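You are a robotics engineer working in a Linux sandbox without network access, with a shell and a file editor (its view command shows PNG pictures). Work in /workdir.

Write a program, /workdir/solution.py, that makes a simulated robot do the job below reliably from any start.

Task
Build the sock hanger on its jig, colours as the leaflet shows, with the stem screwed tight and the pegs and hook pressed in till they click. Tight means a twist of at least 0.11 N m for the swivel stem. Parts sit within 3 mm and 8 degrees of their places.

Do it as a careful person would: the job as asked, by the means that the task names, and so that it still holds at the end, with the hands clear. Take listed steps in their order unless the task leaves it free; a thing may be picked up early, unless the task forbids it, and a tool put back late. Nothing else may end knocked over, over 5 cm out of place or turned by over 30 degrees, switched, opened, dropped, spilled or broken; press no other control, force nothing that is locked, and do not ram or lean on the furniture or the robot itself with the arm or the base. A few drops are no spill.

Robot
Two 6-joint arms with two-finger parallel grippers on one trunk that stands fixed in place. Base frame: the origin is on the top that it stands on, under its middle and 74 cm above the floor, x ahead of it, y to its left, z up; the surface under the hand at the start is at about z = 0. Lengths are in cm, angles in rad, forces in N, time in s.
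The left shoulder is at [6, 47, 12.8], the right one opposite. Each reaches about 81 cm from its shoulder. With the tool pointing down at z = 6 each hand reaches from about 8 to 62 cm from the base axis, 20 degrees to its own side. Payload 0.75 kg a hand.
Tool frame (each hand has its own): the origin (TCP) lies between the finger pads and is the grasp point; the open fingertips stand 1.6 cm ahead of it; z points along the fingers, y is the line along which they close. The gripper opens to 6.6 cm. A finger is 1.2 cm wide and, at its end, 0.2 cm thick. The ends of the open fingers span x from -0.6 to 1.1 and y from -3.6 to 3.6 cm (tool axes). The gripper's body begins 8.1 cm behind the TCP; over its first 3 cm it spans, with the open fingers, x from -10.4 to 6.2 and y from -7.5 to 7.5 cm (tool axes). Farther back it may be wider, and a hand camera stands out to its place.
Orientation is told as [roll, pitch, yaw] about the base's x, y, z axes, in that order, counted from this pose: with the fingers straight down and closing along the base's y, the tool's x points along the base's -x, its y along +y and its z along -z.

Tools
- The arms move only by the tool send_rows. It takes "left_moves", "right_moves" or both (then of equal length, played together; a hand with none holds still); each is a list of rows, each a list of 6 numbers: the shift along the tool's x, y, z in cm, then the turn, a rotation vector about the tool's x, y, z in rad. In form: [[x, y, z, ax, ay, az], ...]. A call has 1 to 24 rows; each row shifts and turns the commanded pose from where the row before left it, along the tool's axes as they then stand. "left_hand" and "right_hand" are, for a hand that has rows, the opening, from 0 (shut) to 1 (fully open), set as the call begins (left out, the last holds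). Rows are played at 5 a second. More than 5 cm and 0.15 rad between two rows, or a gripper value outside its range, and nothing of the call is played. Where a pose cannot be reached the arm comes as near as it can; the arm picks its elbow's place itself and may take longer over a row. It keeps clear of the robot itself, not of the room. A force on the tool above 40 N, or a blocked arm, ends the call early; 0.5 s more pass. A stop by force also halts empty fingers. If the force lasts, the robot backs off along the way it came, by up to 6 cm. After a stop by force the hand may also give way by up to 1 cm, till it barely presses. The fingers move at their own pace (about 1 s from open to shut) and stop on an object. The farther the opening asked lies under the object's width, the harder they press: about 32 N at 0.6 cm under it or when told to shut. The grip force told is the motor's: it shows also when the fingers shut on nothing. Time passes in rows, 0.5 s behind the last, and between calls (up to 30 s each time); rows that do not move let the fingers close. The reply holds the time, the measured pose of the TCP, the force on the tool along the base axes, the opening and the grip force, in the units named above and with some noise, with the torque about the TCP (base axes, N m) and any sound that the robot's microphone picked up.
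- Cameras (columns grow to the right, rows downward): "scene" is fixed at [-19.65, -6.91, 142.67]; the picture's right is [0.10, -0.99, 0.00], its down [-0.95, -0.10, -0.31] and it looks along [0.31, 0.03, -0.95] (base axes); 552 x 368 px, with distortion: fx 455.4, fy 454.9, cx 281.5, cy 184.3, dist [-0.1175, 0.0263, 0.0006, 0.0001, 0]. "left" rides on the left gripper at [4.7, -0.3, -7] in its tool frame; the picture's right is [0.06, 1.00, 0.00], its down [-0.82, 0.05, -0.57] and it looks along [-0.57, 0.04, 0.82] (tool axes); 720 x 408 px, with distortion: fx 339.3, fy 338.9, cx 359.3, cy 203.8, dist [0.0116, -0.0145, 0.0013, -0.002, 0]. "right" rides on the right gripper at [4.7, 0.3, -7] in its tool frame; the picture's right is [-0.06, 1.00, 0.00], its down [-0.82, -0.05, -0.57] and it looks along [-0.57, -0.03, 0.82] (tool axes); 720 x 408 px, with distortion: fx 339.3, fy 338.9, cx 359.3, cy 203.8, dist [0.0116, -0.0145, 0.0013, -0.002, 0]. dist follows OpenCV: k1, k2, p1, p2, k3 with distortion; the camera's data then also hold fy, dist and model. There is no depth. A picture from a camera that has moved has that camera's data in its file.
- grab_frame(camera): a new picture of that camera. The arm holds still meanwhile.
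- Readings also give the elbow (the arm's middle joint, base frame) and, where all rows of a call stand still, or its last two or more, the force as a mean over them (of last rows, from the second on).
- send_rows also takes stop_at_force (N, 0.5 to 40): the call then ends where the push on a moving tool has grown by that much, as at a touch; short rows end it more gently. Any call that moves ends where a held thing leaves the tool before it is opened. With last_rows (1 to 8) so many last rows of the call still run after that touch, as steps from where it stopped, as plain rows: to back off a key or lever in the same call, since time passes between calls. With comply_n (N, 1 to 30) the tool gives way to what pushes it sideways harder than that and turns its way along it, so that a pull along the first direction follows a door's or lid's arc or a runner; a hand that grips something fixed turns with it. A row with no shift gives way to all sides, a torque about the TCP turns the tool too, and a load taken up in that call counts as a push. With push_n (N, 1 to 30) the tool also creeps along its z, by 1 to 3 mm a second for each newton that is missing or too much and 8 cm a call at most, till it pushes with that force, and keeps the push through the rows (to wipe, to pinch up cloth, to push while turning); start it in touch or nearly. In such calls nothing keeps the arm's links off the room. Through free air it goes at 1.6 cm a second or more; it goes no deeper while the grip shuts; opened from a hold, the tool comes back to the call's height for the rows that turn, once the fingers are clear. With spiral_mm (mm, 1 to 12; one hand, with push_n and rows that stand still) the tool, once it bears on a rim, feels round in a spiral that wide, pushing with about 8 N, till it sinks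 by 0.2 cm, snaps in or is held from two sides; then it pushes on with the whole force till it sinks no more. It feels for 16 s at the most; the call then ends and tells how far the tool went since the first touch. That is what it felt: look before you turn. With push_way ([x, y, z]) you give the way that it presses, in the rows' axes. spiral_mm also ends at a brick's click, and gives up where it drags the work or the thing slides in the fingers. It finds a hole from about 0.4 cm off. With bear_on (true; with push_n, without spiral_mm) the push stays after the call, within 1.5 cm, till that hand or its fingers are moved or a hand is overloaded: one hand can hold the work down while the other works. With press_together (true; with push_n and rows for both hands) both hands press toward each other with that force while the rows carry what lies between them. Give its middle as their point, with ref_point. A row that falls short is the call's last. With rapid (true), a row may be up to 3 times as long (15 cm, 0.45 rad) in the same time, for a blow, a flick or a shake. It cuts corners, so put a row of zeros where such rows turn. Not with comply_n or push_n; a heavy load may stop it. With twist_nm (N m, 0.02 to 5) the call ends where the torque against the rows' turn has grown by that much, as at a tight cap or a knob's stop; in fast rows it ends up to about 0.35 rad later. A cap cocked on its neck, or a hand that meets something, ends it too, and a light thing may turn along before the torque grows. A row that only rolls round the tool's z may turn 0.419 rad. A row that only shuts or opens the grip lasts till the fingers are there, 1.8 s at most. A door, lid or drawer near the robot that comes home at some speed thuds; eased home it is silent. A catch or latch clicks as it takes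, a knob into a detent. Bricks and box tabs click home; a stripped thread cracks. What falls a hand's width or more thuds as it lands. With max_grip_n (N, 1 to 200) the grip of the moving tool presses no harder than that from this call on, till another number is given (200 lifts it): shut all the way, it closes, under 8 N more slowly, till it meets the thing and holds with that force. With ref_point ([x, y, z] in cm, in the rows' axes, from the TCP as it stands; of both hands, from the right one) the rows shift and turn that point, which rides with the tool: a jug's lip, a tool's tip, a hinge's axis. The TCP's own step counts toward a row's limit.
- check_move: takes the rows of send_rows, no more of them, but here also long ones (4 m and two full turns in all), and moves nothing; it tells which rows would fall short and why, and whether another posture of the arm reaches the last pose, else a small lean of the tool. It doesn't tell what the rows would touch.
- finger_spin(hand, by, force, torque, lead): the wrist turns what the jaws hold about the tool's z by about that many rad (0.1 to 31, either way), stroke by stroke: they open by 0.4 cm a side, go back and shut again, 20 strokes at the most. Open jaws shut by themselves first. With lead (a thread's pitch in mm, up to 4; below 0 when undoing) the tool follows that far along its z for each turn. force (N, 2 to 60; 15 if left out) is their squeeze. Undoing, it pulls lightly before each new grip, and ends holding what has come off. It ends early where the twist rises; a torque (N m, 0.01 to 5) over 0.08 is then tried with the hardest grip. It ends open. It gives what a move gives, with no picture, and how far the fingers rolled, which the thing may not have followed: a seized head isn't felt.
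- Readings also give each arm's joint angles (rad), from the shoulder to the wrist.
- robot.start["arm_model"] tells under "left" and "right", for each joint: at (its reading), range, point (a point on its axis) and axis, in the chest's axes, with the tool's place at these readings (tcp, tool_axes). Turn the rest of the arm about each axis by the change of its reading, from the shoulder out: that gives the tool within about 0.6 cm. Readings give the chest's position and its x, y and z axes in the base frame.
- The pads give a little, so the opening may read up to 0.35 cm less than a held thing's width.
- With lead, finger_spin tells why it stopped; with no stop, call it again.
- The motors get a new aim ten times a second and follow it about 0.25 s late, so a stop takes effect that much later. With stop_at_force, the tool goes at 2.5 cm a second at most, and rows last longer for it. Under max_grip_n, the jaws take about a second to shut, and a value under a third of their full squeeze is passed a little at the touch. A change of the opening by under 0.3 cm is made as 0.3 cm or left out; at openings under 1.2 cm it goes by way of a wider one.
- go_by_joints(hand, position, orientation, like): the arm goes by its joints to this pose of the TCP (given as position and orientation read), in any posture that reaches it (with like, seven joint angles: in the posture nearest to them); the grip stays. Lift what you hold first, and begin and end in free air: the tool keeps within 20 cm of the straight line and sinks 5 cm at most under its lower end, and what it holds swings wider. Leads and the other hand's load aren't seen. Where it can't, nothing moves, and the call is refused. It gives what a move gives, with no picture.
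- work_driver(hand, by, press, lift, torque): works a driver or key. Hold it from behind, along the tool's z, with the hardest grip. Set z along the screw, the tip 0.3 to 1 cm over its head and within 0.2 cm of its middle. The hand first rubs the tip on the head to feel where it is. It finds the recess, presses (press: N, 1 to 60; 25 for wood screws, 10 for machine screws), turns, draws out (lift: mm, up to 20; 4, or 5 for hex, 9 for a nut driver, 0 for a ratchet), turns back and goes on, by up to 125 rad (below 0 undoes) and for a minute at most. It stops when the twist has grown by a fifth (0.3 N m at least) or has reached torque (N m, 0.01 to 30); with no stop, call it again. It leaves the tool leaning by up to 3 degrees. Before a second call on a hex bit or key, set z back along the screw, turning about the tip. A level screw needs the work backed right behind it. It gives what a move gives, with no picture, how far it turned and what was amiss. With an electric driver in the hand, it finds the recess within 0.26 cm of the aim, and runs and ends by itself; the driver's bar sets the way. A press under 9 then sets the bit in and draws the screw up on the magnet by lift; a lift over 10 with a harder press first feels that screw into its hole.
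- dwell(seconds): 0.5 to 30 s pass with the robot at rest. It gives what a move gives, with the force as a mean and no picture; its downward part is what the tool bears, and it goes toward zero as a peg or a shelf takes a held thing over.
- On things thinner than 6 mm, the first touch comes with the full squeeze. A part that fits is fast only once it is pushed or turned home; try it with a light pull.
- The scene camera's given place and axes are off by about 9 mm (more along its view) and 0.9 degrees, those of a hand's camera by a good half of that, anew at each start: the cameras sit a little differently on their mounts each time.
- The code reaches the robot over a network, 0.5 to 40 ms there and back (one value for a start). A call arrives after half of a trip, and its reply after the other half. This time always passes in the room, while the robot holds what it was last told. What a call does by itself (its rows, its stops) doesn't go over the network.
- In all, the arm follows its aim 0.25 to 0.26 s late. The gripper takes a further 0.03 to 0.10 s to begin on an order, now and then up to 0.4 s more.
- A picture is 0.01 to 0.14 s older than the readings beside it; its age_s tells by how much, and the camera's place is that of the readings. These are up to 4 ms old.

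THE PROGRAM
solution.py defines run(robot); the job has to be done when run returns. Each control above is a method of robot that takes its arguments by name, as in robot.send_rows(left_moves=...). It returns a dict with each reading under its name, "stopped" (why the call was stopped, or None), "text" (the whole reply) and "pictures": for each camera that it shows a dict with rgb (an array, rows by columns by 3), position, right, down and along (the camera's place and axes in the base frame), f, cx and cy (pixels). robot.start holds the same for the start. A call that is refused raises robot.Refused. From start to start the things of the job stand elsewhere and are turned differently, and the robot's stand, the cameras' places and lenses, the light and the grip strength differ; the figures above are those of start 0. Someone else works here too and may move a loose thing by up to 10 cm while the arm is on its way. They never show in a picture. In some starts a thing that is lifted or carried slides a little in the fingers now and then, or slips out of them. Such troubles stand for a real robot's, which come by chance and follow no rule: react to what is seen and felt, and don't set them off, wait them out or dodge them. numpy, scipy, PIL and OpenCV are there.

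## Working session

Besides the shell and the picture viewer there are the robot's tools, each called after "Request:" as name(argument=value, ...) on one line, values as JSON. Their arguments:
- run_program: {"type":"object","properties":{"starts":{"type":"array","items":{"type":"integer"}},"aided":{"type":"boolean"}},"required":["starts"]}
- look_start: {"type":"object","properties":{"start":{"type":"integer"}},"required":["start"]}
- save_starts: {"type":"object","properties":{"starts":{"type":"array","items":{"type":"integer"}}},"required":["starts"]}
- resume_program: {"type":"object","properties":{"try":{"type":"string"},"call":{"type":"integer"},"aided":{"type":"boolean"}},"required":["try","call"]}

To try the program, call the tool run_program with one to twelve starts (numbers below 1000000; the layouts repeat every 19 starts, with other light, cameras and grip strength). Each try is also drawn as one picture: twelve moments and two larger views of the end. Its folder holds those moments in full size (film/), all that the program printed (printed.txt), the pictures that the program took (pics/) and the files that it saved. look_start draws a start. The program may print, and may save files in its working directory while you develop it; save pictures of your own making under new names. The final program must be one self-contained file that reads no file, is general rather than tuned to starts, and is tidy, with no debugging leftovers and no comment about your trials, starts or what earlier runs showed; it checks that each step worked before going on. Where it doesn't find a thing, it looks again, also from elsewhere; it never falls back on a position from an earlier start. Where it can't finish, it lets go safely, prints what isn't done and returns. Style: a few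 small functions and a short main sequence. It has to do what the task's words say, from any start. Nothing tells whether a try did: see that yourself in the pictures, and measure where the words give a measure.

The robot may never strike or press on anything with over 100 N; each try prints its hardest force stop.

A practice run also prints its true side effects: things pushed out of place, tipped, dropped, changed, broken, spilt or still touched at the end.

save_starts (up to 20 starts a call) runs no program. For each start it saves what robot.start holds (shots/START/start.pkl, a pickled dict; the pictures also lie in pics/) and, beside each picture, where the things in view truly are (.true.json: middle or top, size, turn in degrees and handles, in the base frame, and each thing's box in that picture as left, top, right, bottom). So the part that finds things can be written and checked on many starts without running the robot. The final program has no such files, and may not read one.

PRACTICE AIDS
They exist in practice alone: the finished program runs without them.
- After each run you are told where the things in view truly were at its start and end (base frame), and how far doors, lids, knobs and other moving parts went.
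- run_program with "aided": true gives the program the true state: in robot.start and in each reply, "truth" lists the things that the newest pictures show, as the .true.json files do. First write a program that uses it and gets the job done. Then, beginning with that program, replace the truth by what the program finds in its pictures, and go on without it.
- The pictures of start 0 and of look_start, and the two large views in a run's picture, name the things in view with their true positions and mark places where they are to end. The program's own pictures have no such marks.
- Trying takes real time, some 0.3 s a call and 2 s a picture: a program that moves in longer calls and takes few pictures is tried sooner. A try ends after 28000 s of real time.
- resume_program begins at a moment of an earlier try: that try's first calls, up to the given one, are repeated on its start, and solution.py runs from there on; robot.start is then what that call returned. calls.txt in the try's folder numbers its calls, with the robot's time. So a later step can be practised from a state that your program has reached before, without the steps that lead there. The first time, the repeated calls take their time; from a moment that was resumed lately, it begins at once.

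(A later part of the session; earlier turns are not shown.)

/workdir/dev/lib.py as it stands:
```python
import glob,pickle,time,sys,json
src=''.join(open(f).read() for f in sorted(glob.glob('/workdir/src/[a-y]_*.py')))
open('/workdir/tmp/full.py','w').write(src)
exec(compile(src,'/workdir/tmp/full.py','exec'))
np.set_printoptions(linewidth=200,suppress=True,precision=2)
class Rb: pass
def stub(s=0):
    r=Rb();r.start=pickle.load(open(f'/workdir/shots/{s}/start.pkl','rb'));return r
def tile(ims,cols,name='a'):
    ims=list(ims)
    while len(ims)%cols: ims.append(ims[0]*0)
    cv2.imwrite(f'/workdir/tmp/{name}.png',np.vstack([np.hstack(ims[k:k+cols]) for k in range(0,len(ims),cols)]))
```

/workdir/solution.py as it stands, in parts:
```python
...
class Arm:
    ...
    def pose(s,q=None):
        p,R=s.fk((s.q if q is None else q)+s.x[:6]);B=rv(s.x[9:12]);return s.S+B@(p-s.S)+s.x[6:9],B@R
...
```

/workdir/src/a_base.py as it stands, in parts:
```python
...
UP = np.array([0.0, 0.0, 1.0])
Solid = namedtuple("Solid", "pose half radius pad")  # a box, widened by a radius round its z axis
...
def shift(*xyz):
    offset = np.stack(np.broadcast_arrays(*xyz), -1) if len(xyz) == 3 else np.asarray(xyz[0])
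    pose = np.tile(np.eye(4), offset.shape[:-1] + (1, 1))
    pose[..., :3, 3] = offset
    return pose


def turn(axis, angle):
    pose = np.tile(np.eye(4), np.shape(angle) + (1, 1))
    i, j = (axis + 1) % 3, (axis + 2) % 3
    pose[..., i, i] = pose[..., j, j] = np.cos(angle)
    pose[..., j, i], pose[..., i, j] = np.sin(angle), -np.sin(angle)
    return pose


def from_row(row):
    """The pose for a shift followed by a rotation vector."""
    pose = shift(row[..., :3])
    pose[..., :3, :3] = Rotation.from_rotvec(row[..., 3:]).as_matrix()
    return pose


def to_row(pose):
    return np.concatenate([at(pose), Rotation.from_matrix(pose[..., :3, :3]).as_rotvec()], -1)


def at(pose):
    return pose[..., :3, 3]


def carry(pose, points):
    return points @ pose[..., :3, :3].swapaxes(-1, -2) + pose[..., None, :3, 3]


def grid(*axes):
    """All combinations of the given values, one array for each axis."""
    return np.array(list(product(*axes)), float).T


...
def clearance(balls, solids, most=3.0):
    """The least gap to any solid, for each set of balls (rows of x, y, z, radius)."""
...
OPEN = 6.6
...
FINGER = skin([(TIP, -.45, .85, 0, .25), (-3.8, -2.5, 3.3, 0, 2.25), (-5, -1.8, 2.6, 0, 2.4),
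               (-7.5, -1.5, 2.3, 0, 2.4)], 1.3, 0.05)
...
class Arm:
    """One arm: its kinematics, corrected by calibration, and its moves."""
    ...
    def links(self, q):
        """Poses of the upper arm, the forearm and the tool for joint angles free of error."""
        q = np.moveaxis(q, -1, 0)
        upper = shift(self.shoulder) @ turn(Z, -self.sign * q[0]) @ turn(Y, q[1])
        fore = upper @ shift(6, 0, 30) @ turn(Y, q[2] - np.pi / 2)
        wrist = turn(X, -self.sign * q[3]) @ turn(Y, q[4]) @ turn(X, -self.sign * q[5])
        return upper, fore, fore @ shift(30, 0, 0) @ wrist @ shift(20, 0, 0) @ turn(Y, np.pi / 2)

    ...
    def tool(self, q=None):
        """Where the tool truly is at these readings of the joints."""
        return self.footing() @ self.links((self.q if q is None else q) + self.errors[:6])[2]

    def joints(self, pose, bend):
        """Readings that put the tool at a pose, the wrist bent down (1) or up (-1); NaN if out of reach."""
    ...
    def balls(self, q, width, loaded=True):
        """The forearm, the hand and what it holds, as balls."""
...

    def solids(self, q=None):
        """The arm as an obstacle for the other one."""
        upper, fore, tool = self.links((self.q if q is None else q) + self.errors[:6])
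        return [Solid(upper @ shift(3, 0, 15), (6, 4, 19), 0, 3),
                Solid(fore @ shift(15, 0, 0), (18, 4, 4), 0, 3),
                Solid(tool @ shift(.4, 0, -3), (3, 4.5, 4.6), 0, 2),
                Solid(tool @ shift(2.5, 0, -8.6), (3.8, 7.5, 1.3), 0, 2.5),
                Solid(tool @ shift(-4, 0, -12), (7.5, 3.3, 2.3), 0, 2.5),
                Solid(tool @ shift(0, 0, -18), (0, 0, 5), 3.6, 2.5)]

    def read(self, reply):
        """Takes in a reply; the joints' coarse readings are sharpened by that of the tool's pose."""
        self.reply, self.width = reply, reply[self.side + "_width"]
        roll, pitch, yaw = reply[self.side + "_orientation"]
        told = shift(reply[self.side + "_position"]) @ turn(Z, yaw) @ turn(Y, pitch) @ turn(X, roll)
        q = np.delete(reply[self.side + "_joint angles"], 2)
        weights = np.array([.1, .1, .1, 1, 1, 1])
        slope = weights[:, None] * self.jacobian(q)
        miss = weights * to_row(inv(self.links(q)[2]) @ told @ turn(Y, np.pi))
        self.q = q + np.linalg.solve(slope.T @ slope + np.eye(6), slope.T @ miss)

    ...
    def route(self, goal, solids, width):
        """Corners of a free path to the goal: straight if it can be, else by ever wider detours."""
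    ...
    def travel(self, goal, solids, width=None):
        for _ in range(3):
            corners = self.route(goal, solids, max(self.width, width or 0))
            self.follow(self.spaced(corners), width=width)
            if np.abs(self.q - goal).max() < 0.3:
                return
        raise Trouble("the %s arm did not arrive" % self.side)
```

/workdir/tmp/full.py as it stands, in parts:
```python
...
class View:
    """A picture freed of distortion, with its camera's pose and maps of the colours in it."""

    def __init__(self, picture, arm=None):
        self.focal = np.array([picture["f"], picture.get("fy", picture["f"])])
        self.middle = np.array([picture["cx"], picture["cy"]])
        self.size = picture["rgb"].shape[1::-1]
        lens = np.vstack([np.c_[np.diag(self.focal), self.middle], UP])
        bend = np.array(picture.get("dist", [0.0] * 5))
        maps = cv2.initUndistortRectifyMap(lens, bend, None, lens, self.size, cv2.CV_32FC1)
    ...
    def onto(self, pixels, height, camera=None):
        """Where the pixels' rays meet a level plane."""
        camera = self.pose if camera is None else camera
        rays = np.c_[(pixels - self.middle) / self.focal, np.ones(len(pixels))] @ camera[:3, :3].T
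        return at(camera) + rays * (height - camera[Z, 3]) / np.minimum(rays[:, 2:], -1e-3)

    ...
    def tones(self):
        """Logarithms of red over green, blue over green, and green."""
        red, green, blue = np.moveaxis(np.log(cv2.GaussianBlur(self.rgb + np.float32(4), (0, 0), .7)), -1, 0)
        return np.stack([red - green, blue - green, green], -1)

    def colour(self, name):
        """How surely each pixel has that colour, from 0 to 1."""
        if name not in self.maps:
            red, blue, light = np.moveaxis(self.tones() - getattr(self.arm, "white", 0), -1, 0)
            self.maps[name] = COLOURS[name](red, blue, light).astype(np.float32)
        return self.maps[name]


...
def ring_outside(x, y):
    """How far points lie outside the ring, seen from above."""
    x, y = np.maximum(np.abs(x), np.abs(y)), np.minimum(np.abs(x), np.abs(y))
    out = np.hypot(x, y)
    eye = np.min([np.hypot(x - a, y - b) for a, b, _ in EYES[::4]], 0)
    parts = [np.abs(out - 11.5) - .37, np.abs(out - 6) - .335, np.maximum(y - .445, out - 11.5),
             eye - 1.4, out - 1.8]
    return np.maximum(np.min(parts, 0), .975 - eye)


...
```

View /workdir/tmp/a.png

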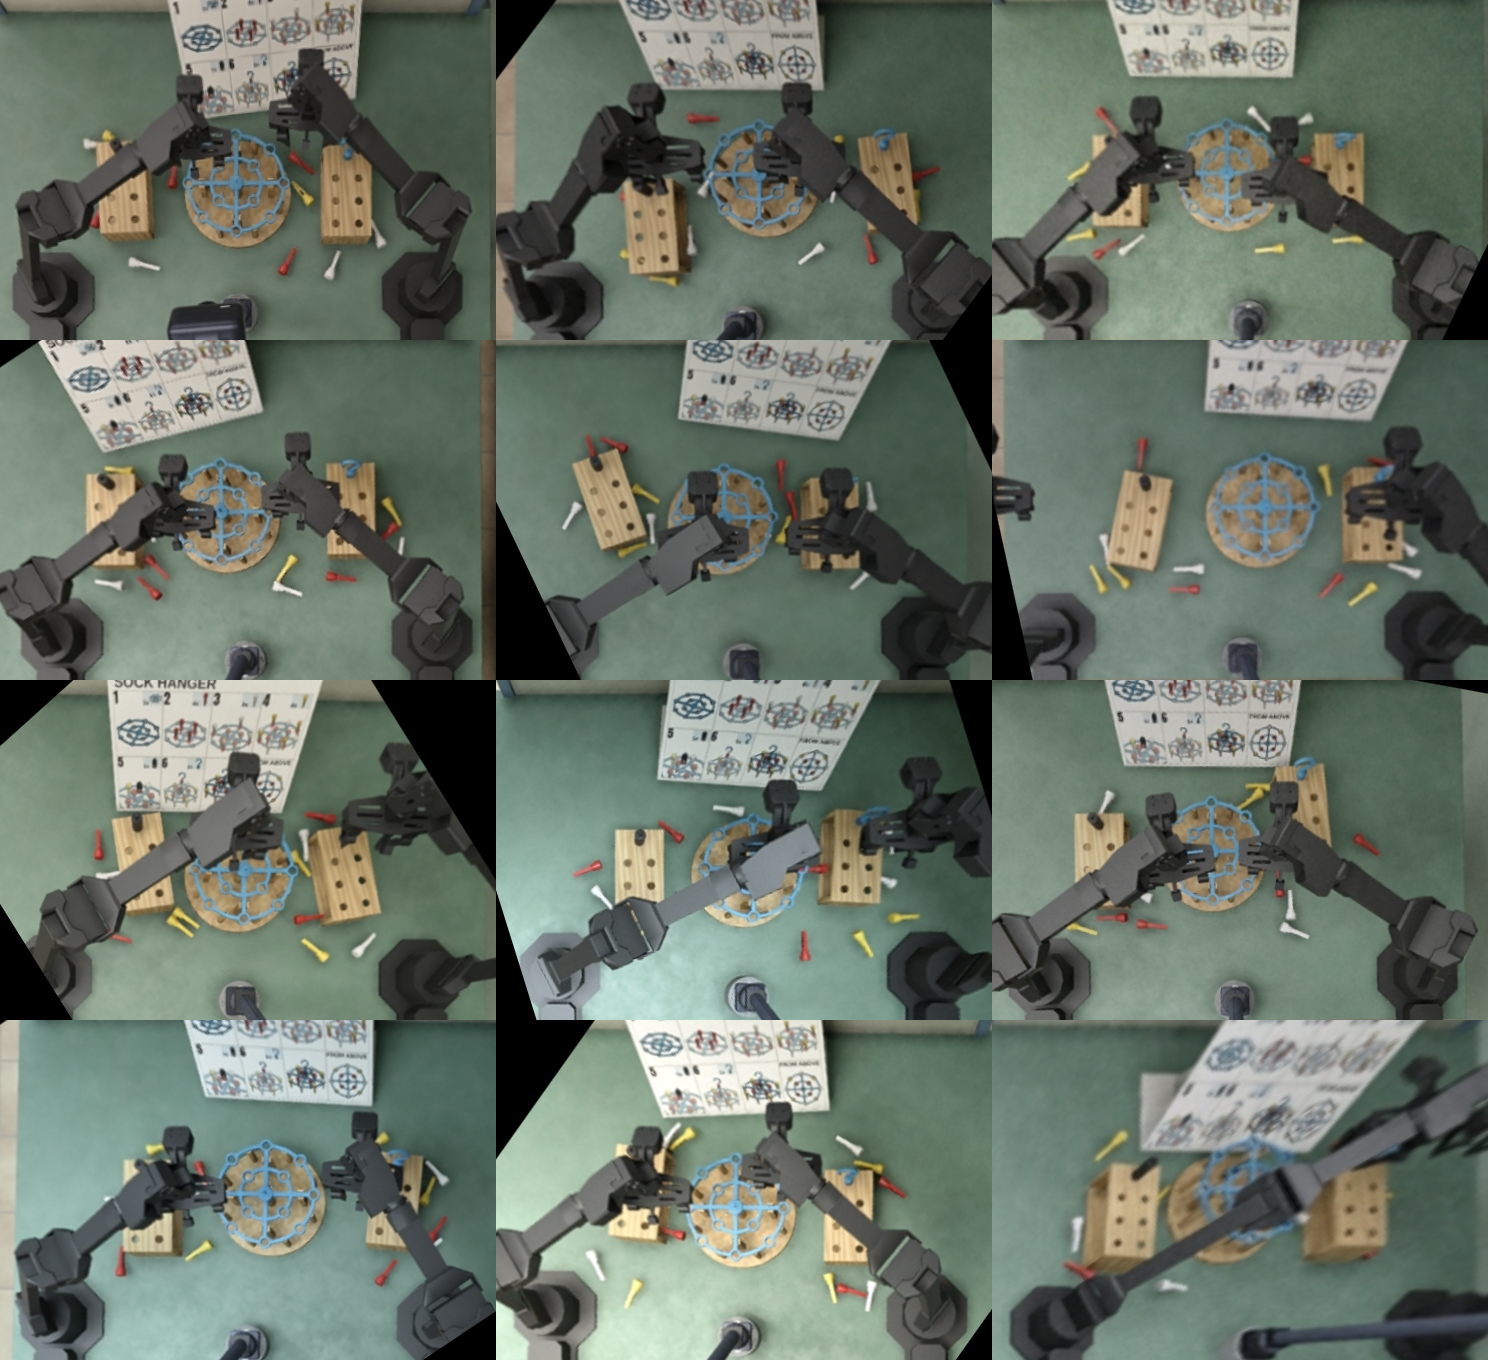

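```bash
cd /workdir; cat > src/b_vision.py <<'E'


# ---------------------------------------------------------------- pictures

def ramp(value, low, high):
    return np.clip((value - low) / (high - low), 0, 1)


def hull(pixels):
    return pixels[cv2.convexHull(pixels.astype(np.float32), returnPoints=False)[:, 0]]


COLOURS = {  # from a pixel's tones, counted from those of the table
    "blue": lambda red, blue, light: ramp(1.6 * blue - red, 0.2, 0.8),
}


class View:
    """A picture freed of distortion, with its camera's pose and maps of the colours in it."""

    def __init__(self, picture, arm=None):
        self.focal = np.array([picture["f"], picture.get("fy", picture["f"])])
        self.middle = np.array([picture["cx"], picture["cy"]])
        self.size = picture["rgb"].shape[1::-1]
        lens = np.vstack([np.c_[np.diag(self.focal), self.middle], UP])
        bend = np.array(picture.get("dist", [0.0] * 5))
        maps = cv2.initUndistortRectifyMap(lens, bend, None, lens, self.size, cv2.CV_32FC1)
        self.rgb = cv2.remap(picture["rgb"], *maps, cv2.INTER_LINEAR, borderMode=cv2.BORDER_REPLICATE)
        self.pose = shift(picture["position"])
        self.pose[:3, :3] = Rotation.from_matrix(np.c_[picture["right"], picture["down"], picture["along"]]).as_matrix()
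        self.arm, self.maps = arm, {}
        self.clear = np.pad(np.ones(np.subtract(self.size[::-1], 6), np.uint8), 3)
        if arm:
            self.q, self.mount = arm.q, inv(arm.links(arm.q)[2]) @ self.pose
            self.place()
            for points in arm.fingers():
                self.hide(points)

    def place(self):
        self.pose = self.arm.tool(self.q) @ self.mount @ from_row(self.arm.errors[12:])

    def project(self, points, camera=None):
        local = carry(inv(self.pose if camera is None else camera), points)
        return local[..., :2] / np.maximum(local[..., 2:], 0.5) * self.focal + self.middle

    def onto(self, pixels, height, camera=None):
        """Where the pixels' rays meet a level plane."""
        camera = self.pose if camera is None else camera
        rays = np.c_[(pixels - self.middle) / self.focal, np.ones(len(pixels))] @ camera[:3, :3].T
        return at(camera) + rays * (height - camera[Z, 3]) / np.minimum(rays[:, 2:], -1e-3)

    def hide(self, points):
        """Leaves the part of the picture that a convex thing covers out of account."""
        corners = hull(self.project(points)).astype(np.int32)
        cv2.fillConvexPoly(self.clear, corners, 0)
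        cv2.polylines(self.clear, [corners], True, 0, 5)

    def sample(self, image, points):
        column, row = np.moveaxis(np.clip(self.project(points) + .5, 0, np.subtract(self.size, 1)).astype(int), -1, 0)
        return image[row, column]

    def tones(self):
        """Logarithms of red over green, blue over green, and green."""
        red, green, blue = np.moveaxis(np.log(cv2.GaussianBlur(self.rgb + np.float32(4), (0, 0), .7)), -1, 0)
        return np.stack([red - green, blue - green, green], -1)

    def table_tone(self):
        points = grid(range(5, 55), range(-50, 50), [0]).T
        tones = self.sample(self.tones(), points)[self.sample(self.clear, points) > 0]
        tone = np.median(tones, 0)
        for _ in range(4):
            tone = np.median(tones[np.argsort(norm((tones - tone) * [1, 1, .2], axis=1))[:len(tones) // 2]], 0)
        return tone

    def colour(self, name, blur=0):
        """How surely each pixel has that colour, from 0 to 1."""
        if name not in self.maps:
            tones = self.tones() - (self.arm.table_tone if self.arm else self.table_tone())
            self.maps[name] = COLOURS[name](*np.moveaxis(tones, -1, 0)).astype(np.float32)
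        return cv2.GaussianBlur(self.maps[name], (0, 0), blur) if blur else self.maps[name]


def evidence(views, colour, points, blur=0):
    """How much each point has the colour in the views that see it, and whether any does."""
    total = seen = 0.0
    for view in views:
        clear = view.sample(view.clear, points)
        total, seen = total + clear * view.sample(view.colour(colour, blur), points), seen + clear
    return total / np.maximum(seen, 1), seen > 0


def fit(views, colour, outline, spread, blurs):
    """Finds the numbers, each near zero, with which a shape covers just what has its colour.

    outline(view, numbers, pixels) tells how far the pixels lie outside the shape, in pixels.
    """
    steps, chance = np.zeros(len(spread)), np.random.default_rng(0)
    for blur in blurs:
        samples = []
        for view in views:
            pixels = band(view, lambda pixels: outline(view, steps * spread, pixels), 2 * blur + 1)
            pixels = chance.permutation(pixels)[:int(6000 / blur)]
            samples.append((view, pixels, view.colour(colour, blur / 2)[pixels[:, 1], pixels[:, 0]]))

        def misfit(trial):
            return np.concatenate([.5 - .5 * np.tanh(outline(view, trial * spread, pixels) / blur) - shade
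                                   for view, pixels, shade in samples] + [trial])
        steps = least_squares(misfit, steps, max_nfev=6, ftol=1e-3, xtol=1e-3, loss="soft_l1", f_scale=.3).x
    return steps * spread


def band(view, outside, width):
    """The pixels in clear view that lie within some width of an outline."""
    coarse = np.mgrid[3:view.size[0] - 3:7, 3:view.size[1] - 3:7].reshape(2, -1).T
    coarse = coarse[np.abs(outside(coarse)) < width + 5]
    pixels = (coarse[:, None] + np.mgrid[-3:4, -3:4].reshape(2, -1).T).reshape(-1, 2)
    return pixels[(np.abs(outside(pixels)) < width) & (view.clear[pixels[:, 1], pixels[:, 0]] > 0)]


# ---------------------------------------------------------------- the ring, and calibration on it

RING_BOTTOM, RING_TOP = 7.6, 8.35
EYES = np.array([(radius * np.cos(k * np.pi / 4), radius * np.sin(k * np.pi / 4), RING_TOP)
                 for radius, first in ((6, 1), (11.5, 0), (11.5, 1)) for k in range(first, 8, 2)])
ERROR_SPREAD = np.repeat([.05, .05, .3, .005, .6, .01], 3)


def ring_outside(x, y):
    """How far points lie outside the ring, seen from above."""
    x, y = np.maximum(np.abs(x), np.abs(y)), np.minimum(np.abs(x), np.abs(y))
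    out = np.hypot(x, y)
    eye = np.min([np.hypot(x - a, y - b) for a, b, _ in EYES[::4]], 0)
    parts = [np.abs(out - 11.5) - .37, np.abs(out - 6) - .335, np.maximum(y - .445, out - 11.5),
             eye - 1.4, out - 1.8]
    return np.maximum(np.min(parts, 0), .975 - eye)


def ring_match(view, poses, blur):
    """How well the ring, at each of some poses, matches the blue in a view."""
    points = np.random.default_rng(0).uniform([-14, -14, 8], [14, 14, 8], (500, 3))
    pattern = ramp(ring_outside(points[:, X], points[:, Y]), .6, -.2)
    blue = evidence([view], "blue", carry(poses, points), blur)[0]
    blue, pattern = blue - blue.mean(1, keepdims=True), pattern - pattern.mean()
    return blue @ pattern / (norm(blue, axis=1) + 1) / norm(pattern)


def find_ring(view, around, reach, yaws):
    """The ring's pose as a view shows it, or None."""
    x, y = grid(*[np.arange(-reach, reach, .6)] * 2)
    blur = .35 * view.focal[0] / norm(at(view.pose) - at(around))
    places = around @ shift(x, y, 0)
    places = places[np.argsort(-evidence([view], "blue", at(places) + 8 * UP, 2 * blur)[0])[:150]]
    poses = np.concatenate([places @ turn(Z, yaw) @ shift(0, 0, z) for yaw in yaws for z in (-1, 0, 1)])
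    match = ring_match(view, poses, blur)
    return poses[match.argmax()] if match.max() > .3 else None


def camera_by_ring(view, ring, blurs=(7, 4, 2.5, 1.3, 1.3)):
    """The camera's pose in the ring's frame, found from a near guess at the ring's pose; or None."""
    camera = inv(ring) @ view.pose
    pivot = shift(0, 0, norm(at(camera) - 8 * UP))

    def outline(view, row, pixels):
        trial = camera @ pivot @ from_row(row) @ inv(pivot)
        low, high = view.onto(pixels, RING_BOTTOM, trial), view.onto(pixels, RING_TOP, trial)
        points = np.array([low, (low + high) / 2, high])
        return ring_outside(points[..., X], points[..., Y]).min(0) * view.focal[0] / norm(low - at(trial), axis=1)
    row = fit([view], "blue", outline, np.array([2, 2, 2, .1, .1, .1]), blurs)
    camera = camera @ pivot @ from_row(row) @ inv(pivot)
    return camera if ring_match(view, (view.pose @ inv(camera))[None], 2)[0] > .5 else None


def solve_errors(arms, ring, sightings):
    """Sets the arms' errors so that their cameras' poses agree with those that the ring showed.

    Returns the ring's pose and how badly each sighting fits.
    """
    ahead, scales = shift(0, 0, 25), np.array([.03, .03, .05, .004, .004, .002])

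    def ring_at(steps):
        return ring @ shift(3 * steps[-3], 3 * steps[-2], 0) @ turn(Z, .1 * steps[-1])

    def misfit(steps):
        for arm, errors in zip(arms, steps[:-3].reshape(2, -1)):
            arm.errors = errors * ERROR_SPREAD
        for view, _ in sightings:
            view.place()
        misses = [inv(ring_at(steps) @ camera @ ahead) @ view.pose @ ahead for view, camera in sightings]
        return np.r_[(to_row(np.array(misses)) / scales).ravel(), steps]
    steps = np.r_[np.concatenate([arm.errors / ERROR_SPREAD for arm in arms]), 0, 0, 0]
    steps = least_squares(misfit, steps, loss="soft_l1", f_scale=3, max_nfev=12, ftol=1e-4).x
    return ring_at(steps), norm(misfit(steps)[:-len(steps)].reshape(-1, 6), axis=1)
E
python - <<'E'
import re
s=open('/workdir/src/a_base.py').read()
s=s.replace('''    def solids(self, q=None):''','''    def fingers(self):
        """Points on the forward part of each finger."""
        finger = FINGER[FINGER[:, Z] > -5.5, :3] + [0, self.width / 2, 0]
        return [carry(self.tool(), finger * [1, side, 1]) for side in (1, -1)]

    def solids(self, q=None):''')
open('/workdir/src/a_base.py','w').write(s)
E
cat > dev/s1.py <<'E'


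ROOM = [Solid(shift(30, 0, -5), (90, 90, 5), 0, 0), Solid(shift(82, 0, 50), (10, 90, 50), 0, 0),
        Solid(shift(30, 67, 50), (90, 10, 50), 0, 0), Solid(shift(30, -67, 50), (90, 10, 50), 0, 0),
        Solid(shift(-2, 0, 50), (0, 0, 50), 6, 0), Solid(shift(-15, 0, 50), (10, 90, 50), 0, 0),
        Solid(shift(6, 47, 7), (0, 0, 7), 10.5, 0), Solid(shift(6, -47, 7), (0, 0, 7), 10.5, 0)]
UNKNOWN = [Solid(shift(45, 0, 8), (37, 50, 9), 0, 0), Solid(shift(70, 0, 14), (15, 40, 14), 0, 0)]
PARK = np.array([.15, -.55, 1.35, 0, 1.75, 0])


def cameras(target, azimuths, tilts, distances, rolls=np.arange(-3, 3.2, .4)):
    azimuth, tilt, distance, roll = grid(azimuths, tilts, distances, rolls)
    return shift(target) @ turn(Z, azimuth) @ turn(Y, tilt) @ shift(0, 0, distance) @ turn(X, np.pi) @ turn(Z, roll)


class Bench:
    def __init__(self, robot):
        self.robot = robot
        self.arms = [Arm(robot, "left"), Arm(robot, "right")]
        for arm in self.arms:
            view = View(robot.start["pictures"][arm.side], arm)
            arm.mount, arm.table_tone = view.mount, view.table_tone()

    def other(self, arm):
        return self.arms[arm is self.arms[0]]

    def solids(self, arm):
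        return ROOM + UNKNOWN + self.other(arm).solids()

    def go(self, arm, q, width=None):
        arm.travel(q, self.solids(arm), width)

    def picture(self, arm):
        view = View(self.robot.grab_frame(camera=arm.side)["pictures"][arm.side], arm)
        VIEWS.append(view)
        return view

    def postures(self, arm, poses):
        q = np.vstack([arm.joints(poses @ inv(arm.mount), bend) for bend in (1, -1)])
        q = q[np.abs(q[:, 4]) > .3]
        return q[clearance(arm.balls(q, OPEN), self.solids(arm)) > 2.5]

    def look(self, arm, poses):
        q = self.postures(arm, poses)
        self.go(arm, q[norm(q - arm.q, axis=1).argmin()], OPEN)
        return self.picture(arm)


def varied(postures, count):
    chosen = [postures[0]]
    for _ in range(count):
        apart = norm((postures[:, None] - chosen) * [2, 2, 2, 1, 1, .4], axis=-1).min(1)
        chosen.append(postures[apart.argmax()])
    return sorted(chosen[1:], key=lambda q: q[5] + 10 * np.sign(q[4]))


def calibrate(bench):
    scene = View(bench.robot.grab_frame(camera="scene")["pictures"]["scene"])
    VIEWS.append(scene)
    ring = find_ring(scene, shift(35, 0, 0), 20, np.arange(-.75, .8, .15))
    ring[Z, 3] = 0
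    print('ring', at(ring))
    sightings = []
    for arm in bench.arms:
        options = bench.postures(arm, cameras(at(ring) + 8 * UP, np.arange(0, 6.2, .8), (.1, .4, .7), (22, 27, 33), np.arange(-3, 3.2, .7)))
        for q in varied(options, 10):
            bench.go(arm, q, OPEN)
            view = bench.picture(arm)
            rough = find_ring(view, ring, 7, (-.08, 0, .08))
            camera = None if rough is None else camera_by_ring(view, rough)
            if camera is not None:
                sightings.append((view, camera))
                ring, misses = solve_errors(bench.arms, ring, sightings)
            print(arm.side, q.round(2), rough is not None, camera is not None, at(ring).round(2), file=LOG)
        bench.go(arm, PARK)
    print(len(sightings), misses.round(1), at(ring).round(2))
    bench.ring = ring
    return sightings


def run(robot):
    global VIEWS, LOG
    import pickle, time
    VIEWS, LOG = [], open('out.txt', 'w')
    bench = Bench(robot)
    sightings = []
    try:
        for arm in bench.arms:
            bench.go(arm, PARK, OPEN)
            arm.table_tone = bench.picture(arm).table_tone()
        sightings = calibrate(bench)
        for arm in bench.arms:
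            for x, y in [(15, 40), (30, 40), (46, 40), (46, 27), (31, 27), (16, 27), (14, 13), (31, 15), (46, 12)]:
                bench.look(arm, cameras([x, y * arm.sign, 0], np.arange(0, 6.2, 1.6), (0, .15, .3), (33, 37)))
            bench.look(arm, cameras([55, 8 * arm.sign, 8], np.pi + np.arange(-.3, .4, .3), (.5, .7, .9), (26, 31)))
            bench.go(arm, PARK)
    finally:
        print('cpu', time.process_time())
        for v in VIEWS:
            v.maps = {}
            if v.arm: v.place()
        pickle.dump(dict(views=[dict(v.__dict__, arm=v.arm and v.arm.side) for v in VIEWS], sightings=[(VIEWS.index(v), c) for v, c in sightings], ring=getattr(bench, 'ring', None),
                         arms={a.side: dict(errors=a.errors, table_tone=a.table_tone, mount=a.mount) for a in bench.arms}), open('views.pkl', 'wb'))
        LOG.close()
E
cat src/a_base.py src/b_vision.py dev/s1.py > solution.py
cat > dev/t_a.py <<'E'
exec(open('dev/lib.py').read());exec(open('dev/s1.py').read())
for s in range(19):
    r=stub(s);b=Bench(r);t=time.time()
    sc=View(r.start['pictures']['scene'])
    ring=find_ring(sc, shift(35, 0, 0), 20, np.arange(-.75, .8, .15))
    out=[]
    for a in b.arms:
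        c=a.route(PARK,b.solids(a),6.6);out.append(len(c));a.q=PARK
    print(s,None if ring is None else to_row(ring),sc.table_tone(),[a.table_tone for a in b.arms],out,round(time.time()-t,1))
print(at(a.tool()),a.tool()[:3,2])
for a in b.arms:
    t=time.time();o=b.postures(a, cameras([36,5,8], np.arange(0, 6.2, .8), (.1, .4, .7), (22, 27, 33), np.arange(-3, 3.2, .7)));print(len(o),time.time()-t);print(np.array(varied(o,10)))
    for x, y in [(15, 40), (30, 40), (46, 40), (46, 27), (31, 27), (16, 27), (14, 13), (31, 15), (46, 12)]:
        print(len(b.postures(a, cameras([x, y * a.sign, 0], np.arange(0, 6.2, 1.6), (0, .15, .3), (33, 37)))),end=' ')
    print(len(b.postures(a,cameras([55, 8 * a.sign, 8], np.pi + np.arange(-.3, .4, .3), (.5, .7, .9), (26, 31)))))
E
python dev/t_a.py
```

```text
0 [32.4  2.8  0.   0.   0.   0. ] [-0.13 -0.14  4.74] [array([-0.25, -0.08,  4.87], dtype=float32), array([-0.18, -0.18,  4.62], dtype=float32)] [2, 2] 0.4
1 [34.8 -5.   0.   0.   0.   0. ] [-0.14 -0.11  4.77] [array([-0.2 , -0.08,  4.64], dtype=float32), array([-0.17, -0.15,  4.65], dtype=float32)] [2, 2] 0.4
2 [36.   2.8  0.   0.   0.   0. ] [-0.14 -0.15  4.94] [array([-0.16, -0.15,  4.84], dtype=float32), array([-0.16, -0.19,  4.62], dtype=float32)] [2, 2] 0.3
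3 [36.   5.8  0.   0.   0.   0. ] [-0.13 -0.12  4.94] [array([ 0.14, -0.3 ,  4.73], dtype=float32), array([-0.2 , -0.16,  4.63], dtype=float32)] [2, 2] 0.3
4 [34.8  5.8  0.   0.   0.   0. ] [-0.19 -0.12  4.74] [array([-0.17, -0.12,  5.31], dtype=float32), array([-0.21, -0.17,  4.57], dtype=float32)] [2, 2] 0.3
5 [37.2 -5.   1.   0.   0.   0. ] [-0.15 -0.09  4.85] [array([-0.16, -0.08,  4.99], dtype=float32), array([-0.18, -0.11,  4.89], dtype=float32)] [2, 2] 0.3
6 [31.2  2.2  0.   0.   0.   0. ] [-0.15 -0.15  4.93] [array([ 0.03, -0.15,  4.99], dtype=float32), array([-0.21, -0.18,  4.56], dtype=float32)] [2, 2] 0.3
7 None [-0.21 -0.08  5.06] [array([-0.12, -0.16,  4.85], dtype=float32), array([-0.24, -0.12,  4.6 ], dtype=float32)] [2, 2] 0.4
8 [36.6  7.  -1.   0.   0.   0. ] [-0.15 -0.11  4.92] [array([-0.16, -0.13,  4.91], dtype=float32), array([-0.16, -0.18,  4.86], dtype=float32)] [2, 2] 0.3
9 [35.4 -5.6  0.   0.   0.   0. ] [-0.2  -0.05  5.12] [array([-0.16, -0.09,  4.99], dtype=float32), array([ 0.18, -0.28,  5.07], dtype=float32)] [2, 2] 0.3
10 [31.8  1.   1.   0.   0.   0. ] [-0.12 -0.13  5.24] [array([-0.13, -0.18,  4.96], dtype=float32), array([-0.18, -0.21,  4.83], dtype=float32)] [2, 2] 0.3
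11 None [-0.19 -0.1   4.83] [array([ 0.1 , -0.28,  4.89], dtype=float32), array([-0.17, -0.16,  4.71], dtype=float32)] [2, 2] 0.3
12 [36.   -3.2   0.    0.    0.    0.75] [-0.15 -0.11  5.18] [array([-0.18, -0.14,  4.63], dtype=float32), array([-0.17, -0.19,  4.5 ], dtype=float32)] [2, 2] 0.3
13 [36.   3.4 -1.   0.   0.   0. ] [-0.16 -0.12  4.85] [array([ 0.  , -0.16,  4.84], dtype=float32), array([-0.2 , -0.16,  4.51], dtype=float32)] [2, 2] 0.3
14 [36.6  4.   0.   0.   0.   0. ] [-0.15 -0.08  5.1 ] [array([-0.28, -0.03,  4.96], dtype=float32), array([-0.18, -0.14,  4.67], dtype=float32)] [2, 2] 0.3
15 [37.8 -3.8 -1.   0.   0.   0. ] [-0.18 -0.12  4.9 ] [array([-0.17, -0.14,  4.55], dtype=float32), array([-0.2 , -0.17,  4.34], dtype=float32)] [2, 2] 0.3
16 [36.6  3.4  0.   0.   0.   0. ] [-0.12 -0.14  4.95] [array([-0.06, -0.17,  4.89], dtype=float32), array([-0.2 , -0.14,  4.59], dtype=float32)] [2, 2] 0.3
17 [37.2  5.2  0.   0.   0.   0. ] [-0.14 -0.1   4.82] [array([ 0.15, -0.28,  4.87], dtype=float32), array([-0.2 , -0.13,  4.6 ], dtype=float32)] [2, 2] 0.3
18 [36.  -3.2  0.   0.   0.   0. ] [-0.18 -0.12  4.87] [array([-0.16, -0.11,  4.94], dtype=float32), array([ 0.2 , -0.35,  5.01], dtype=float32)] [2, 2] 0.3
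[ 27.86 -43.7   45.81] [ 0.55  0.08 -0.83]
265 0.021800756454467773
[[ 0.97  0.38  1.   -2.88 -1.67 -1.81]
 [ 0.76 -0.17  1.96 -2.63 -0.48 -0.37]
 [ 1.04  0.04  1.56  2.87 -0.87  0.38]
 [ 1.07  0.53  0.55  2.77 -1.68  0.58]
 [ 1.55 -0.3   2.19  1.83 -1.15  2.19]
 [ 1.05  0.04  1.36 -0.24  1.07 -2.82]
 [ 0.59  0.5   0.73  0.15  1.75 -2.04]
 [ 1.38  0.81  0.51 -1.    1.89 -2.02]
 [ 1.55 -0.3   2.19 -1.31  1.15 -0.95]
 [ 0.87 -0.21  2.01  0.59  0.49  2.05]]
11 134 203 282 287 122 189 360 209 103
143 0.01210331916809082
[[ 0.9   0.04  1.52 -2.61 -1.26 -2.4 ]
 [ 0.62 -0.09  1.99 -1.7  -0.61 -1.28]
 [ 0.83  0.7   0.53 -2.56 -1.52 -0.91]
 [ 1.15  0.75  0.54  2.8  -1.45  0.58]
 [ 1.02  0.1   1.38  2.89 -0.92  0.87]
 [ 1.48 -0.09  1.99  1.76 -0.95  2.12]
 [ 1.18  0.49  0.68 -0.31  1.34 -2.85]
 [ 0.82 -0.13  1.89  0.19  0.41 -2.57]
 [ 1.49  0.08  1.63 -1.    1.33 -0.76]
 [ 0.83  0.04  1.55  0.48  0.7   2.78]]
8 123 210 289 282 121 198 369 219 105
```

```bash
cd /workdir; python - <<'E'
s=open('src/b_vision.py').read()
a=s.index('    def table_tone(self):');b=s.index('    def colour(self')
s=s[:a]+'''    def table_tone(self):
        """The commonest of the greenish tones in the picture."""
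        tones, tone = self.tones()[::6, ::6].reshape(-1, 3), np.array([-.2, -.13, 0])
        for _ in range(4):
            tone = np.median(tones[np.argsort(norm((tones - tone)[:, :2], axis=1))[:len(tones) // 5]], 0)
        return tone

'''+s[b:]
s=s.replace("tones = self.tones() - (self.arm.table_tone if self.arm else self.table_tone())","tones = self.tones() - self.arm.table_tone")
open('src/b_vision.py','w').write(s)
s=open('dev/s1.py').read()
s=s.replace("PARK = np.array([.15, -.55, 1.35, 0, 1.75, 0])","PARK = np.array([.15, -.35, 1.55, 0, 1.7, 0])")
s=s.replace('''    scene = View(bench.robot.grab_frame(camera="scene")["pictures"]["scene"])
    VIEWS.append(scene)
    ring = find_ring(scene, shift(35, 0, 0), 20, np.arange(-.75, .8, .15))
''','''    view = bench.look(bench.arms[0], cameras([35, 0, 8], np.arange(0, 6.2, .8), (.1, .3, .5), (35,)))
    ring = find_ring(view, shift(35, 0, 0), 20, np.arange(-.75, .8, .15))
''')
s=s.replace("[(15, 40), (30, 40), (46, 40), (46, 27), (31, 27), (16, 27), (14, 13), (31, 15), (46, 12)]","[(18, 38), (32, 40), (46, 40), (46, 27), (31, 27), (16, 26), (14, 13), (31, 15), (46, 12)]")
open('dev/s1.py','w').write(s)
E
cat src/a_base.py src/b_vision.py dev/s1.py > solution.py
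```

```text
(no output)
```

Request:
run_program(starts=[0,11])

```text
start 0: the program ran to its end; ended at 230 s after 110 calls; force stops 0; side effects: none; picture: runs/021_start0/film.png
truly, at the start (base frame, cm): hanging peg middle [43.4, 34.9, 0.8], turned -92.0 degrees; hanging peg middle [13.0, -24.4, 0.8], turned -22.0 degrees; hanging peg middle [12.9, 23.8, 0.8], turned -103.0 degrees; hanging peg middle [21.0, -35.3, 0.8], turned 23.0 degrees; hanging peg middle [31.4, -16.2, 0.9], turned -49.0 degrees; hanging peg middle [39.8, 18.0, 0.8], turned 131.0 degrees; hanging peg middle [42.5, -25.7, 0.8], turned 87.0 degrees; hanging peg middle [43.9, 30.4, 0.8], turned -122.0 degrees; hanging peg middle [26.2, 35.1, 0.8], turned -19.0 degrees; hanging peg middle [38.6, -16.4, 0.8], turned -126.0 degrees; hanging peg middle [36.3, 16.3, 0.9], turned -56.0 degrees; hanging peg middle [14.0, -12.8, 0.8], turned -29.0 degrees; swivel stem middle [38.7, 28.0, 10.5], turned -88.0 degrees; swivel hook middle [37.8, -27.0, 12.1], turned -90.0 degrees; hanger ring middle [31.0, 0.0, 8.9], turned -90.0 degrees; peg stand middle [29.5, -27.0, 4.3], turned -90.0 degrees
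truly, at the end (base frame, cm): hanging peg middle [43.4, 34.9, 0.8], turned -92.0 degrees; hanging peg middle [13.0, -24.4, 0.8], turned -22.0 degrees; hanging peg middle [12.9, 23.8, 0.8], turned -103.0 degrees; hanging peg middle [21.0, -35.3, 0.8], turned 23.0 degrees; hanging peg middle [31.4, -16.2, 0.9], turned -49.0 degrees; hanging peg middle [39.8, 18.0, 0.8], turned 131.0 degrees; hanging peg middle [42.5, -25.7, 0.8], turned 87.0 degrees; hanging peg middle [43.9, 30.4, 0.8], turned -122.0 degrees; hanging peg middle [26.2, 35.1, 0.8], turned -19.0 degrees; hanging peg middle [38.6, -16.4, 0.8], turned -126.0 degrees; hanging peg middle [36.3, 16.3, 0.9], turned -56.0 degrees; hanging peg middle [14.0, -12.8, 0.8], turned -29.0 degrees; swivel stem middle [38.7, 28.0, 10.5], turned -88.0 degrees; swivel hook middle [37.8, -27.0, 12.1], turned -90.0 degrees; peg stand middle [30.4, 27.7, 4.3], turned -88.0 degrees; peg stand middle [29.5, -27.0, 4.3], turned -90.0 degrees
ring [28.2 -0.2  0. ]
20 [1.7 0.6 1.4 2.7 1.1 1.  2.1 3.3 0.6 1.1 1.3 2.1 2.  2.7 2.7 2.  4.1 1.6
 1.2 2.1] [30.81  0.08  0.  ]
cpu 13.89243102

start 11: the program crashed; ended at 68 s after 27 calls; force stops 0; side effects: none; picture: runs/021_start11/film.png
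truly, at the start (base frame, cm): hanging peg middle [16.3, 17.1, 0.8], turned -93.0 degrees; hanging peg middle [35.4, -12.4, 0.9], turned 97.0 degrees; hanging peg middle [29.0, 41.5, 0.8], turned -179.0 degrees; hanging peg middle [47.4, -29.1, 0.9], turned 120.0 degrees; hanging peg middle [45.0, -13.0, 0.8], turned -40.0 degrees; hanging peg middle [39.2, 20.6, 0.8], turned -45.0 degrees; hanging peg middle [39.8, -34.0, 0.8], turned -90.0 degrees; hanging peg middle [51.3, 33.3, 0.8], turned 132.0 degrees; hanging peg middle [20.3, 40.8, 0.8], turned 56.0 degrees; hanging peg middle [49.2, -24.3, 0.9], turned 124.0 degrees; swivel stem middle [39.5, 32.2, 10.5], turned -94.0 degrees; swivel hook middle [42.8, -22.0, 12.1], turned -90.0 degrees; hanger ring middle [36.0, 5.0, 8.9], turned -90.0 degrees; peg stand middle [34.5, -22.0, 4.3], turned -90.0 degrees; peg stand middle [31.2, 32.8, 4.3], turned -94.0 degrees; leaflet middle [60.6, 4.0, 13.3], turned -90.0 degrees
truly, at the end (base frame, cm): hanging peg middle [16.3, 17.1, 0.8], turned -93.0 degrees; hanging peg middle [35.4, -12.4, 0.9], turned 97.0 degrees; hanging peg middle [29.0, 41.5, 0.8], turned -179.0 degrees; hanging peg middle [47.4, -29.1, 0.9], turned 120.0 degrees; hanging peg middle [45.0, -13.0, 0.8], turned -40.0 degrees; hanging peg middle [39.8, -34.0, 0.8], turned -90.0 degrees; hanging peg middle [51.3, 33.3, 0.8], turned 132.0 degrees; hanging peg middle [20.3, 40.8, 0.8], turned 56.0 degrees; hanging peg middle [49.2, -24.3, 0.9], turned 124.0 degrees; swivel stem middle [39.5, 32.2, 10.5], turned -94.0 degrees; swivel hook middle [42.8, -22.0, 12.1], turned -90.0 degrees; hanger ring middle [36.0, 5.0, 8.9], turned -90.0 degrees; peg stand middle [31.2, 32.8, 4.3], turned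 -94.0 degrees; peg stand middle [34.5, -22.0, 4.3], turned -90.0 degrees; leaflet middle [60.6, 4.0, 13.3], turned -90.0 degrees
ring [36.  4.  0.]
cpu 5.810780961
Traceback (most recent call last):
  File "solution.py", line 574, in run
    sightings = calibrate(bench)
  File "solution.py", line 550, in calibrate
    bench.go(arm, q, OPEN)
    ~~~~~~~~^^^^^^^^^^^^^^
  File "solution.py", line 515, in go
    arm.travel(q, self.solids(arm), width)
    ~~~~~~~~~~^^^^^^^^^^^^^^^^^^^^^^^^^^^^
  File "solution.py", line 289, in travel
    corners = self.route(goal, solids, max(self.width, width or 0))
  File "solution.py", line 285, in route
    raise Trouble("no free way for the %s arm" % self.side)
<run_path>.Trouble: no free way for the left arm
```

```bash
cd /workdir; cat runs/021_start11/out.txt; cat runs/021_start0/out.txt; cat >> dev/lib.py <<'E'
def load(run,name='views.pkl'):
    d=pickle.load(open(glob.glob(f'/workdir/runs/{run}*/{name}')[0],'rb'));r=stub(0);arms={}
    for side,a in d['arms'].items():
        arms[side]=Arm(r,side);arms[side].__dict__.update(a)
    V=[]
    for x in d['views']:
        v=View.__new__(View);v.__dict__.update(x);v.arm=arms[x['arm']];V.append(v)
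    return V,arms,d
E
cat > dev/t_b.py <<'E'
exec(open('dev/lib.py').read())
V,arms,d=load(sys.argv[1]);a,b=int(sys.argv[2]),int(sys.argv[3])
tile([cv2.resize((v.rgb*(.6+.4*v.clear[...,None])).astype(np.uint8),None,fx=.6,fy=.6,interpolation=cv2.INTER_AREA)[...,::-1] for v in V[a:b]],4)
print(len(V),{k:(a.table_tone,a.errors) for k,a in arms.items()})
E
python dev/t_b.py 021_start0 23 43
```

```text
left [ 0.99  0.42  0.93 -2.88 -1.69 -1.79] True True [35.75  5.24  0.  ]
left [ 0.45 -0.35  2.23 -1.75 -0.64 -1.2 ] True True [35.75  5.36  0.  ]
left [ 1.24  0.5   0.67  2.83 -1.53 -0.2 ] True True [35.91  5.23  0.  ]
left [ 1.05  0.11  1.64  2.82 -0.73  0.44] True True [35.87  5.35  0.  ]
left [ 1.55 -0.27  2.16  1.83 -1.15  2.19] True True [35.89  5.37  0.  ]
left [ 1.05  0.07  1.52 -0.28  0.89 -2.76] True True [35.87  5.39  0.  ]
left [ 1.37  0.63  0.55 -0.75  1.67 -2.66] True True [35.87  5.38  0.  ]
left [ 1.55 -0.27  2.16 -1.31  1.15 -0.95] True True [35.87  5.39  0.  ]
left [ 1.35  0.18  1.38  2.92 -1.6  -2.86] True True [29.69  0.05  0.  ]
left [ 0.45 -0.1   1.99 -1.87 -1.38 -2.35] True True [31.13  0.65  0.  ]
left [ 1.18  0.42  0.93 -2.91 -1.65 -1.6 ] True True [31.74  0.68  0.  ]
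left [ 1.23  0.49  0.62  2.76 -1.66  0.74] True True [31.97  0.9   0.  ]
left [ 1.14 -0.26  1.84  2.75 -1.08  1.94] True True [32.11  0.97  0.  ]
left [ 0.9   0.19  1.36 -2.9  -1.62  2.75] True True [32.19  0.99  0.  ]
left [ 0.68  0.11  1.42  0.39  1.13 -2.65] True True [32.2   1.03  0.  ]
left [ 1.43  0.62  0.47 -0.76  1.9  -1.99] True True [32.26  0.97  0.  ]
left [ 1.44 -0.12  1.94 -1.    0.72 -1.89] True True [32.28  0.98  0.  ]
left [ 0.45 -0.1   1.99  1.27  1.38  0.79] True True [32.3  1.   0. ]
right [ 0.91 -0.14  1.72 -2.61 -1.23 -2.4 ] True True [31.17  0.37  0.  ]
right [ 0.93  0.68  0.5  -2.68 -1.7  -0.97] True True [30.78  0.18  0.  ]
right [ 1.14  0.18  1.55  2.9  -0.74  0.31] True True [30.8   0.14  0.  ]
right [ 1.34  0.54  0.61  2.47 -1.7   1.  ] True True [30.88  0.13  0.  ]
right [ 1.6  -0.23  2.13  1.79 -1.06  2.15] True True [30.75  0.15  0.  ]
right [ 0.61  0.35  1.1   0.48  1.27 -2.83] True True [30.79  0.14  0.  ]
right [ 0.82 -0.31  2.06  0.2   0.42 -2.58] True True [30.82  0.1   0.  ]
right [ 1.33  0.68  0.56 -0.69  1.73 -2.06] True True [30.84  0.09  0.  ]
right [ 1.6  -0.23  2.13 -1.36  1.06 -1.  ] True True [30.82  0.09  0.  ]
right [ 0.57 -0.26  2.16  1.43  0.66  1.85] True True [30.81  0.08  0.  ]
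43 {'left': (array([-0.26, -0.09,  4.74], dtype=float32), array([ 0.03, -0.  ,  0.01, -0.07, -0.03,  0.02, -0.02, -0.1 ,  0.22,  0.01, -0.01, -0.  ,  0.24,  0.33,  0.19, -0.  , -0.01, -0.01])), 'right': (array([-0.18, -0.18,  4.62], dtype=float32), array([-0.01, -0.01, -0.  ,  0.01,  0.03,  0.04,  0.02,  0.1 ,  0.15, -0.  ,  0.01, -0.  , -0.2 ,  0.35, -0.1 , -0.01, -0.  ,  0.  ]))}
```

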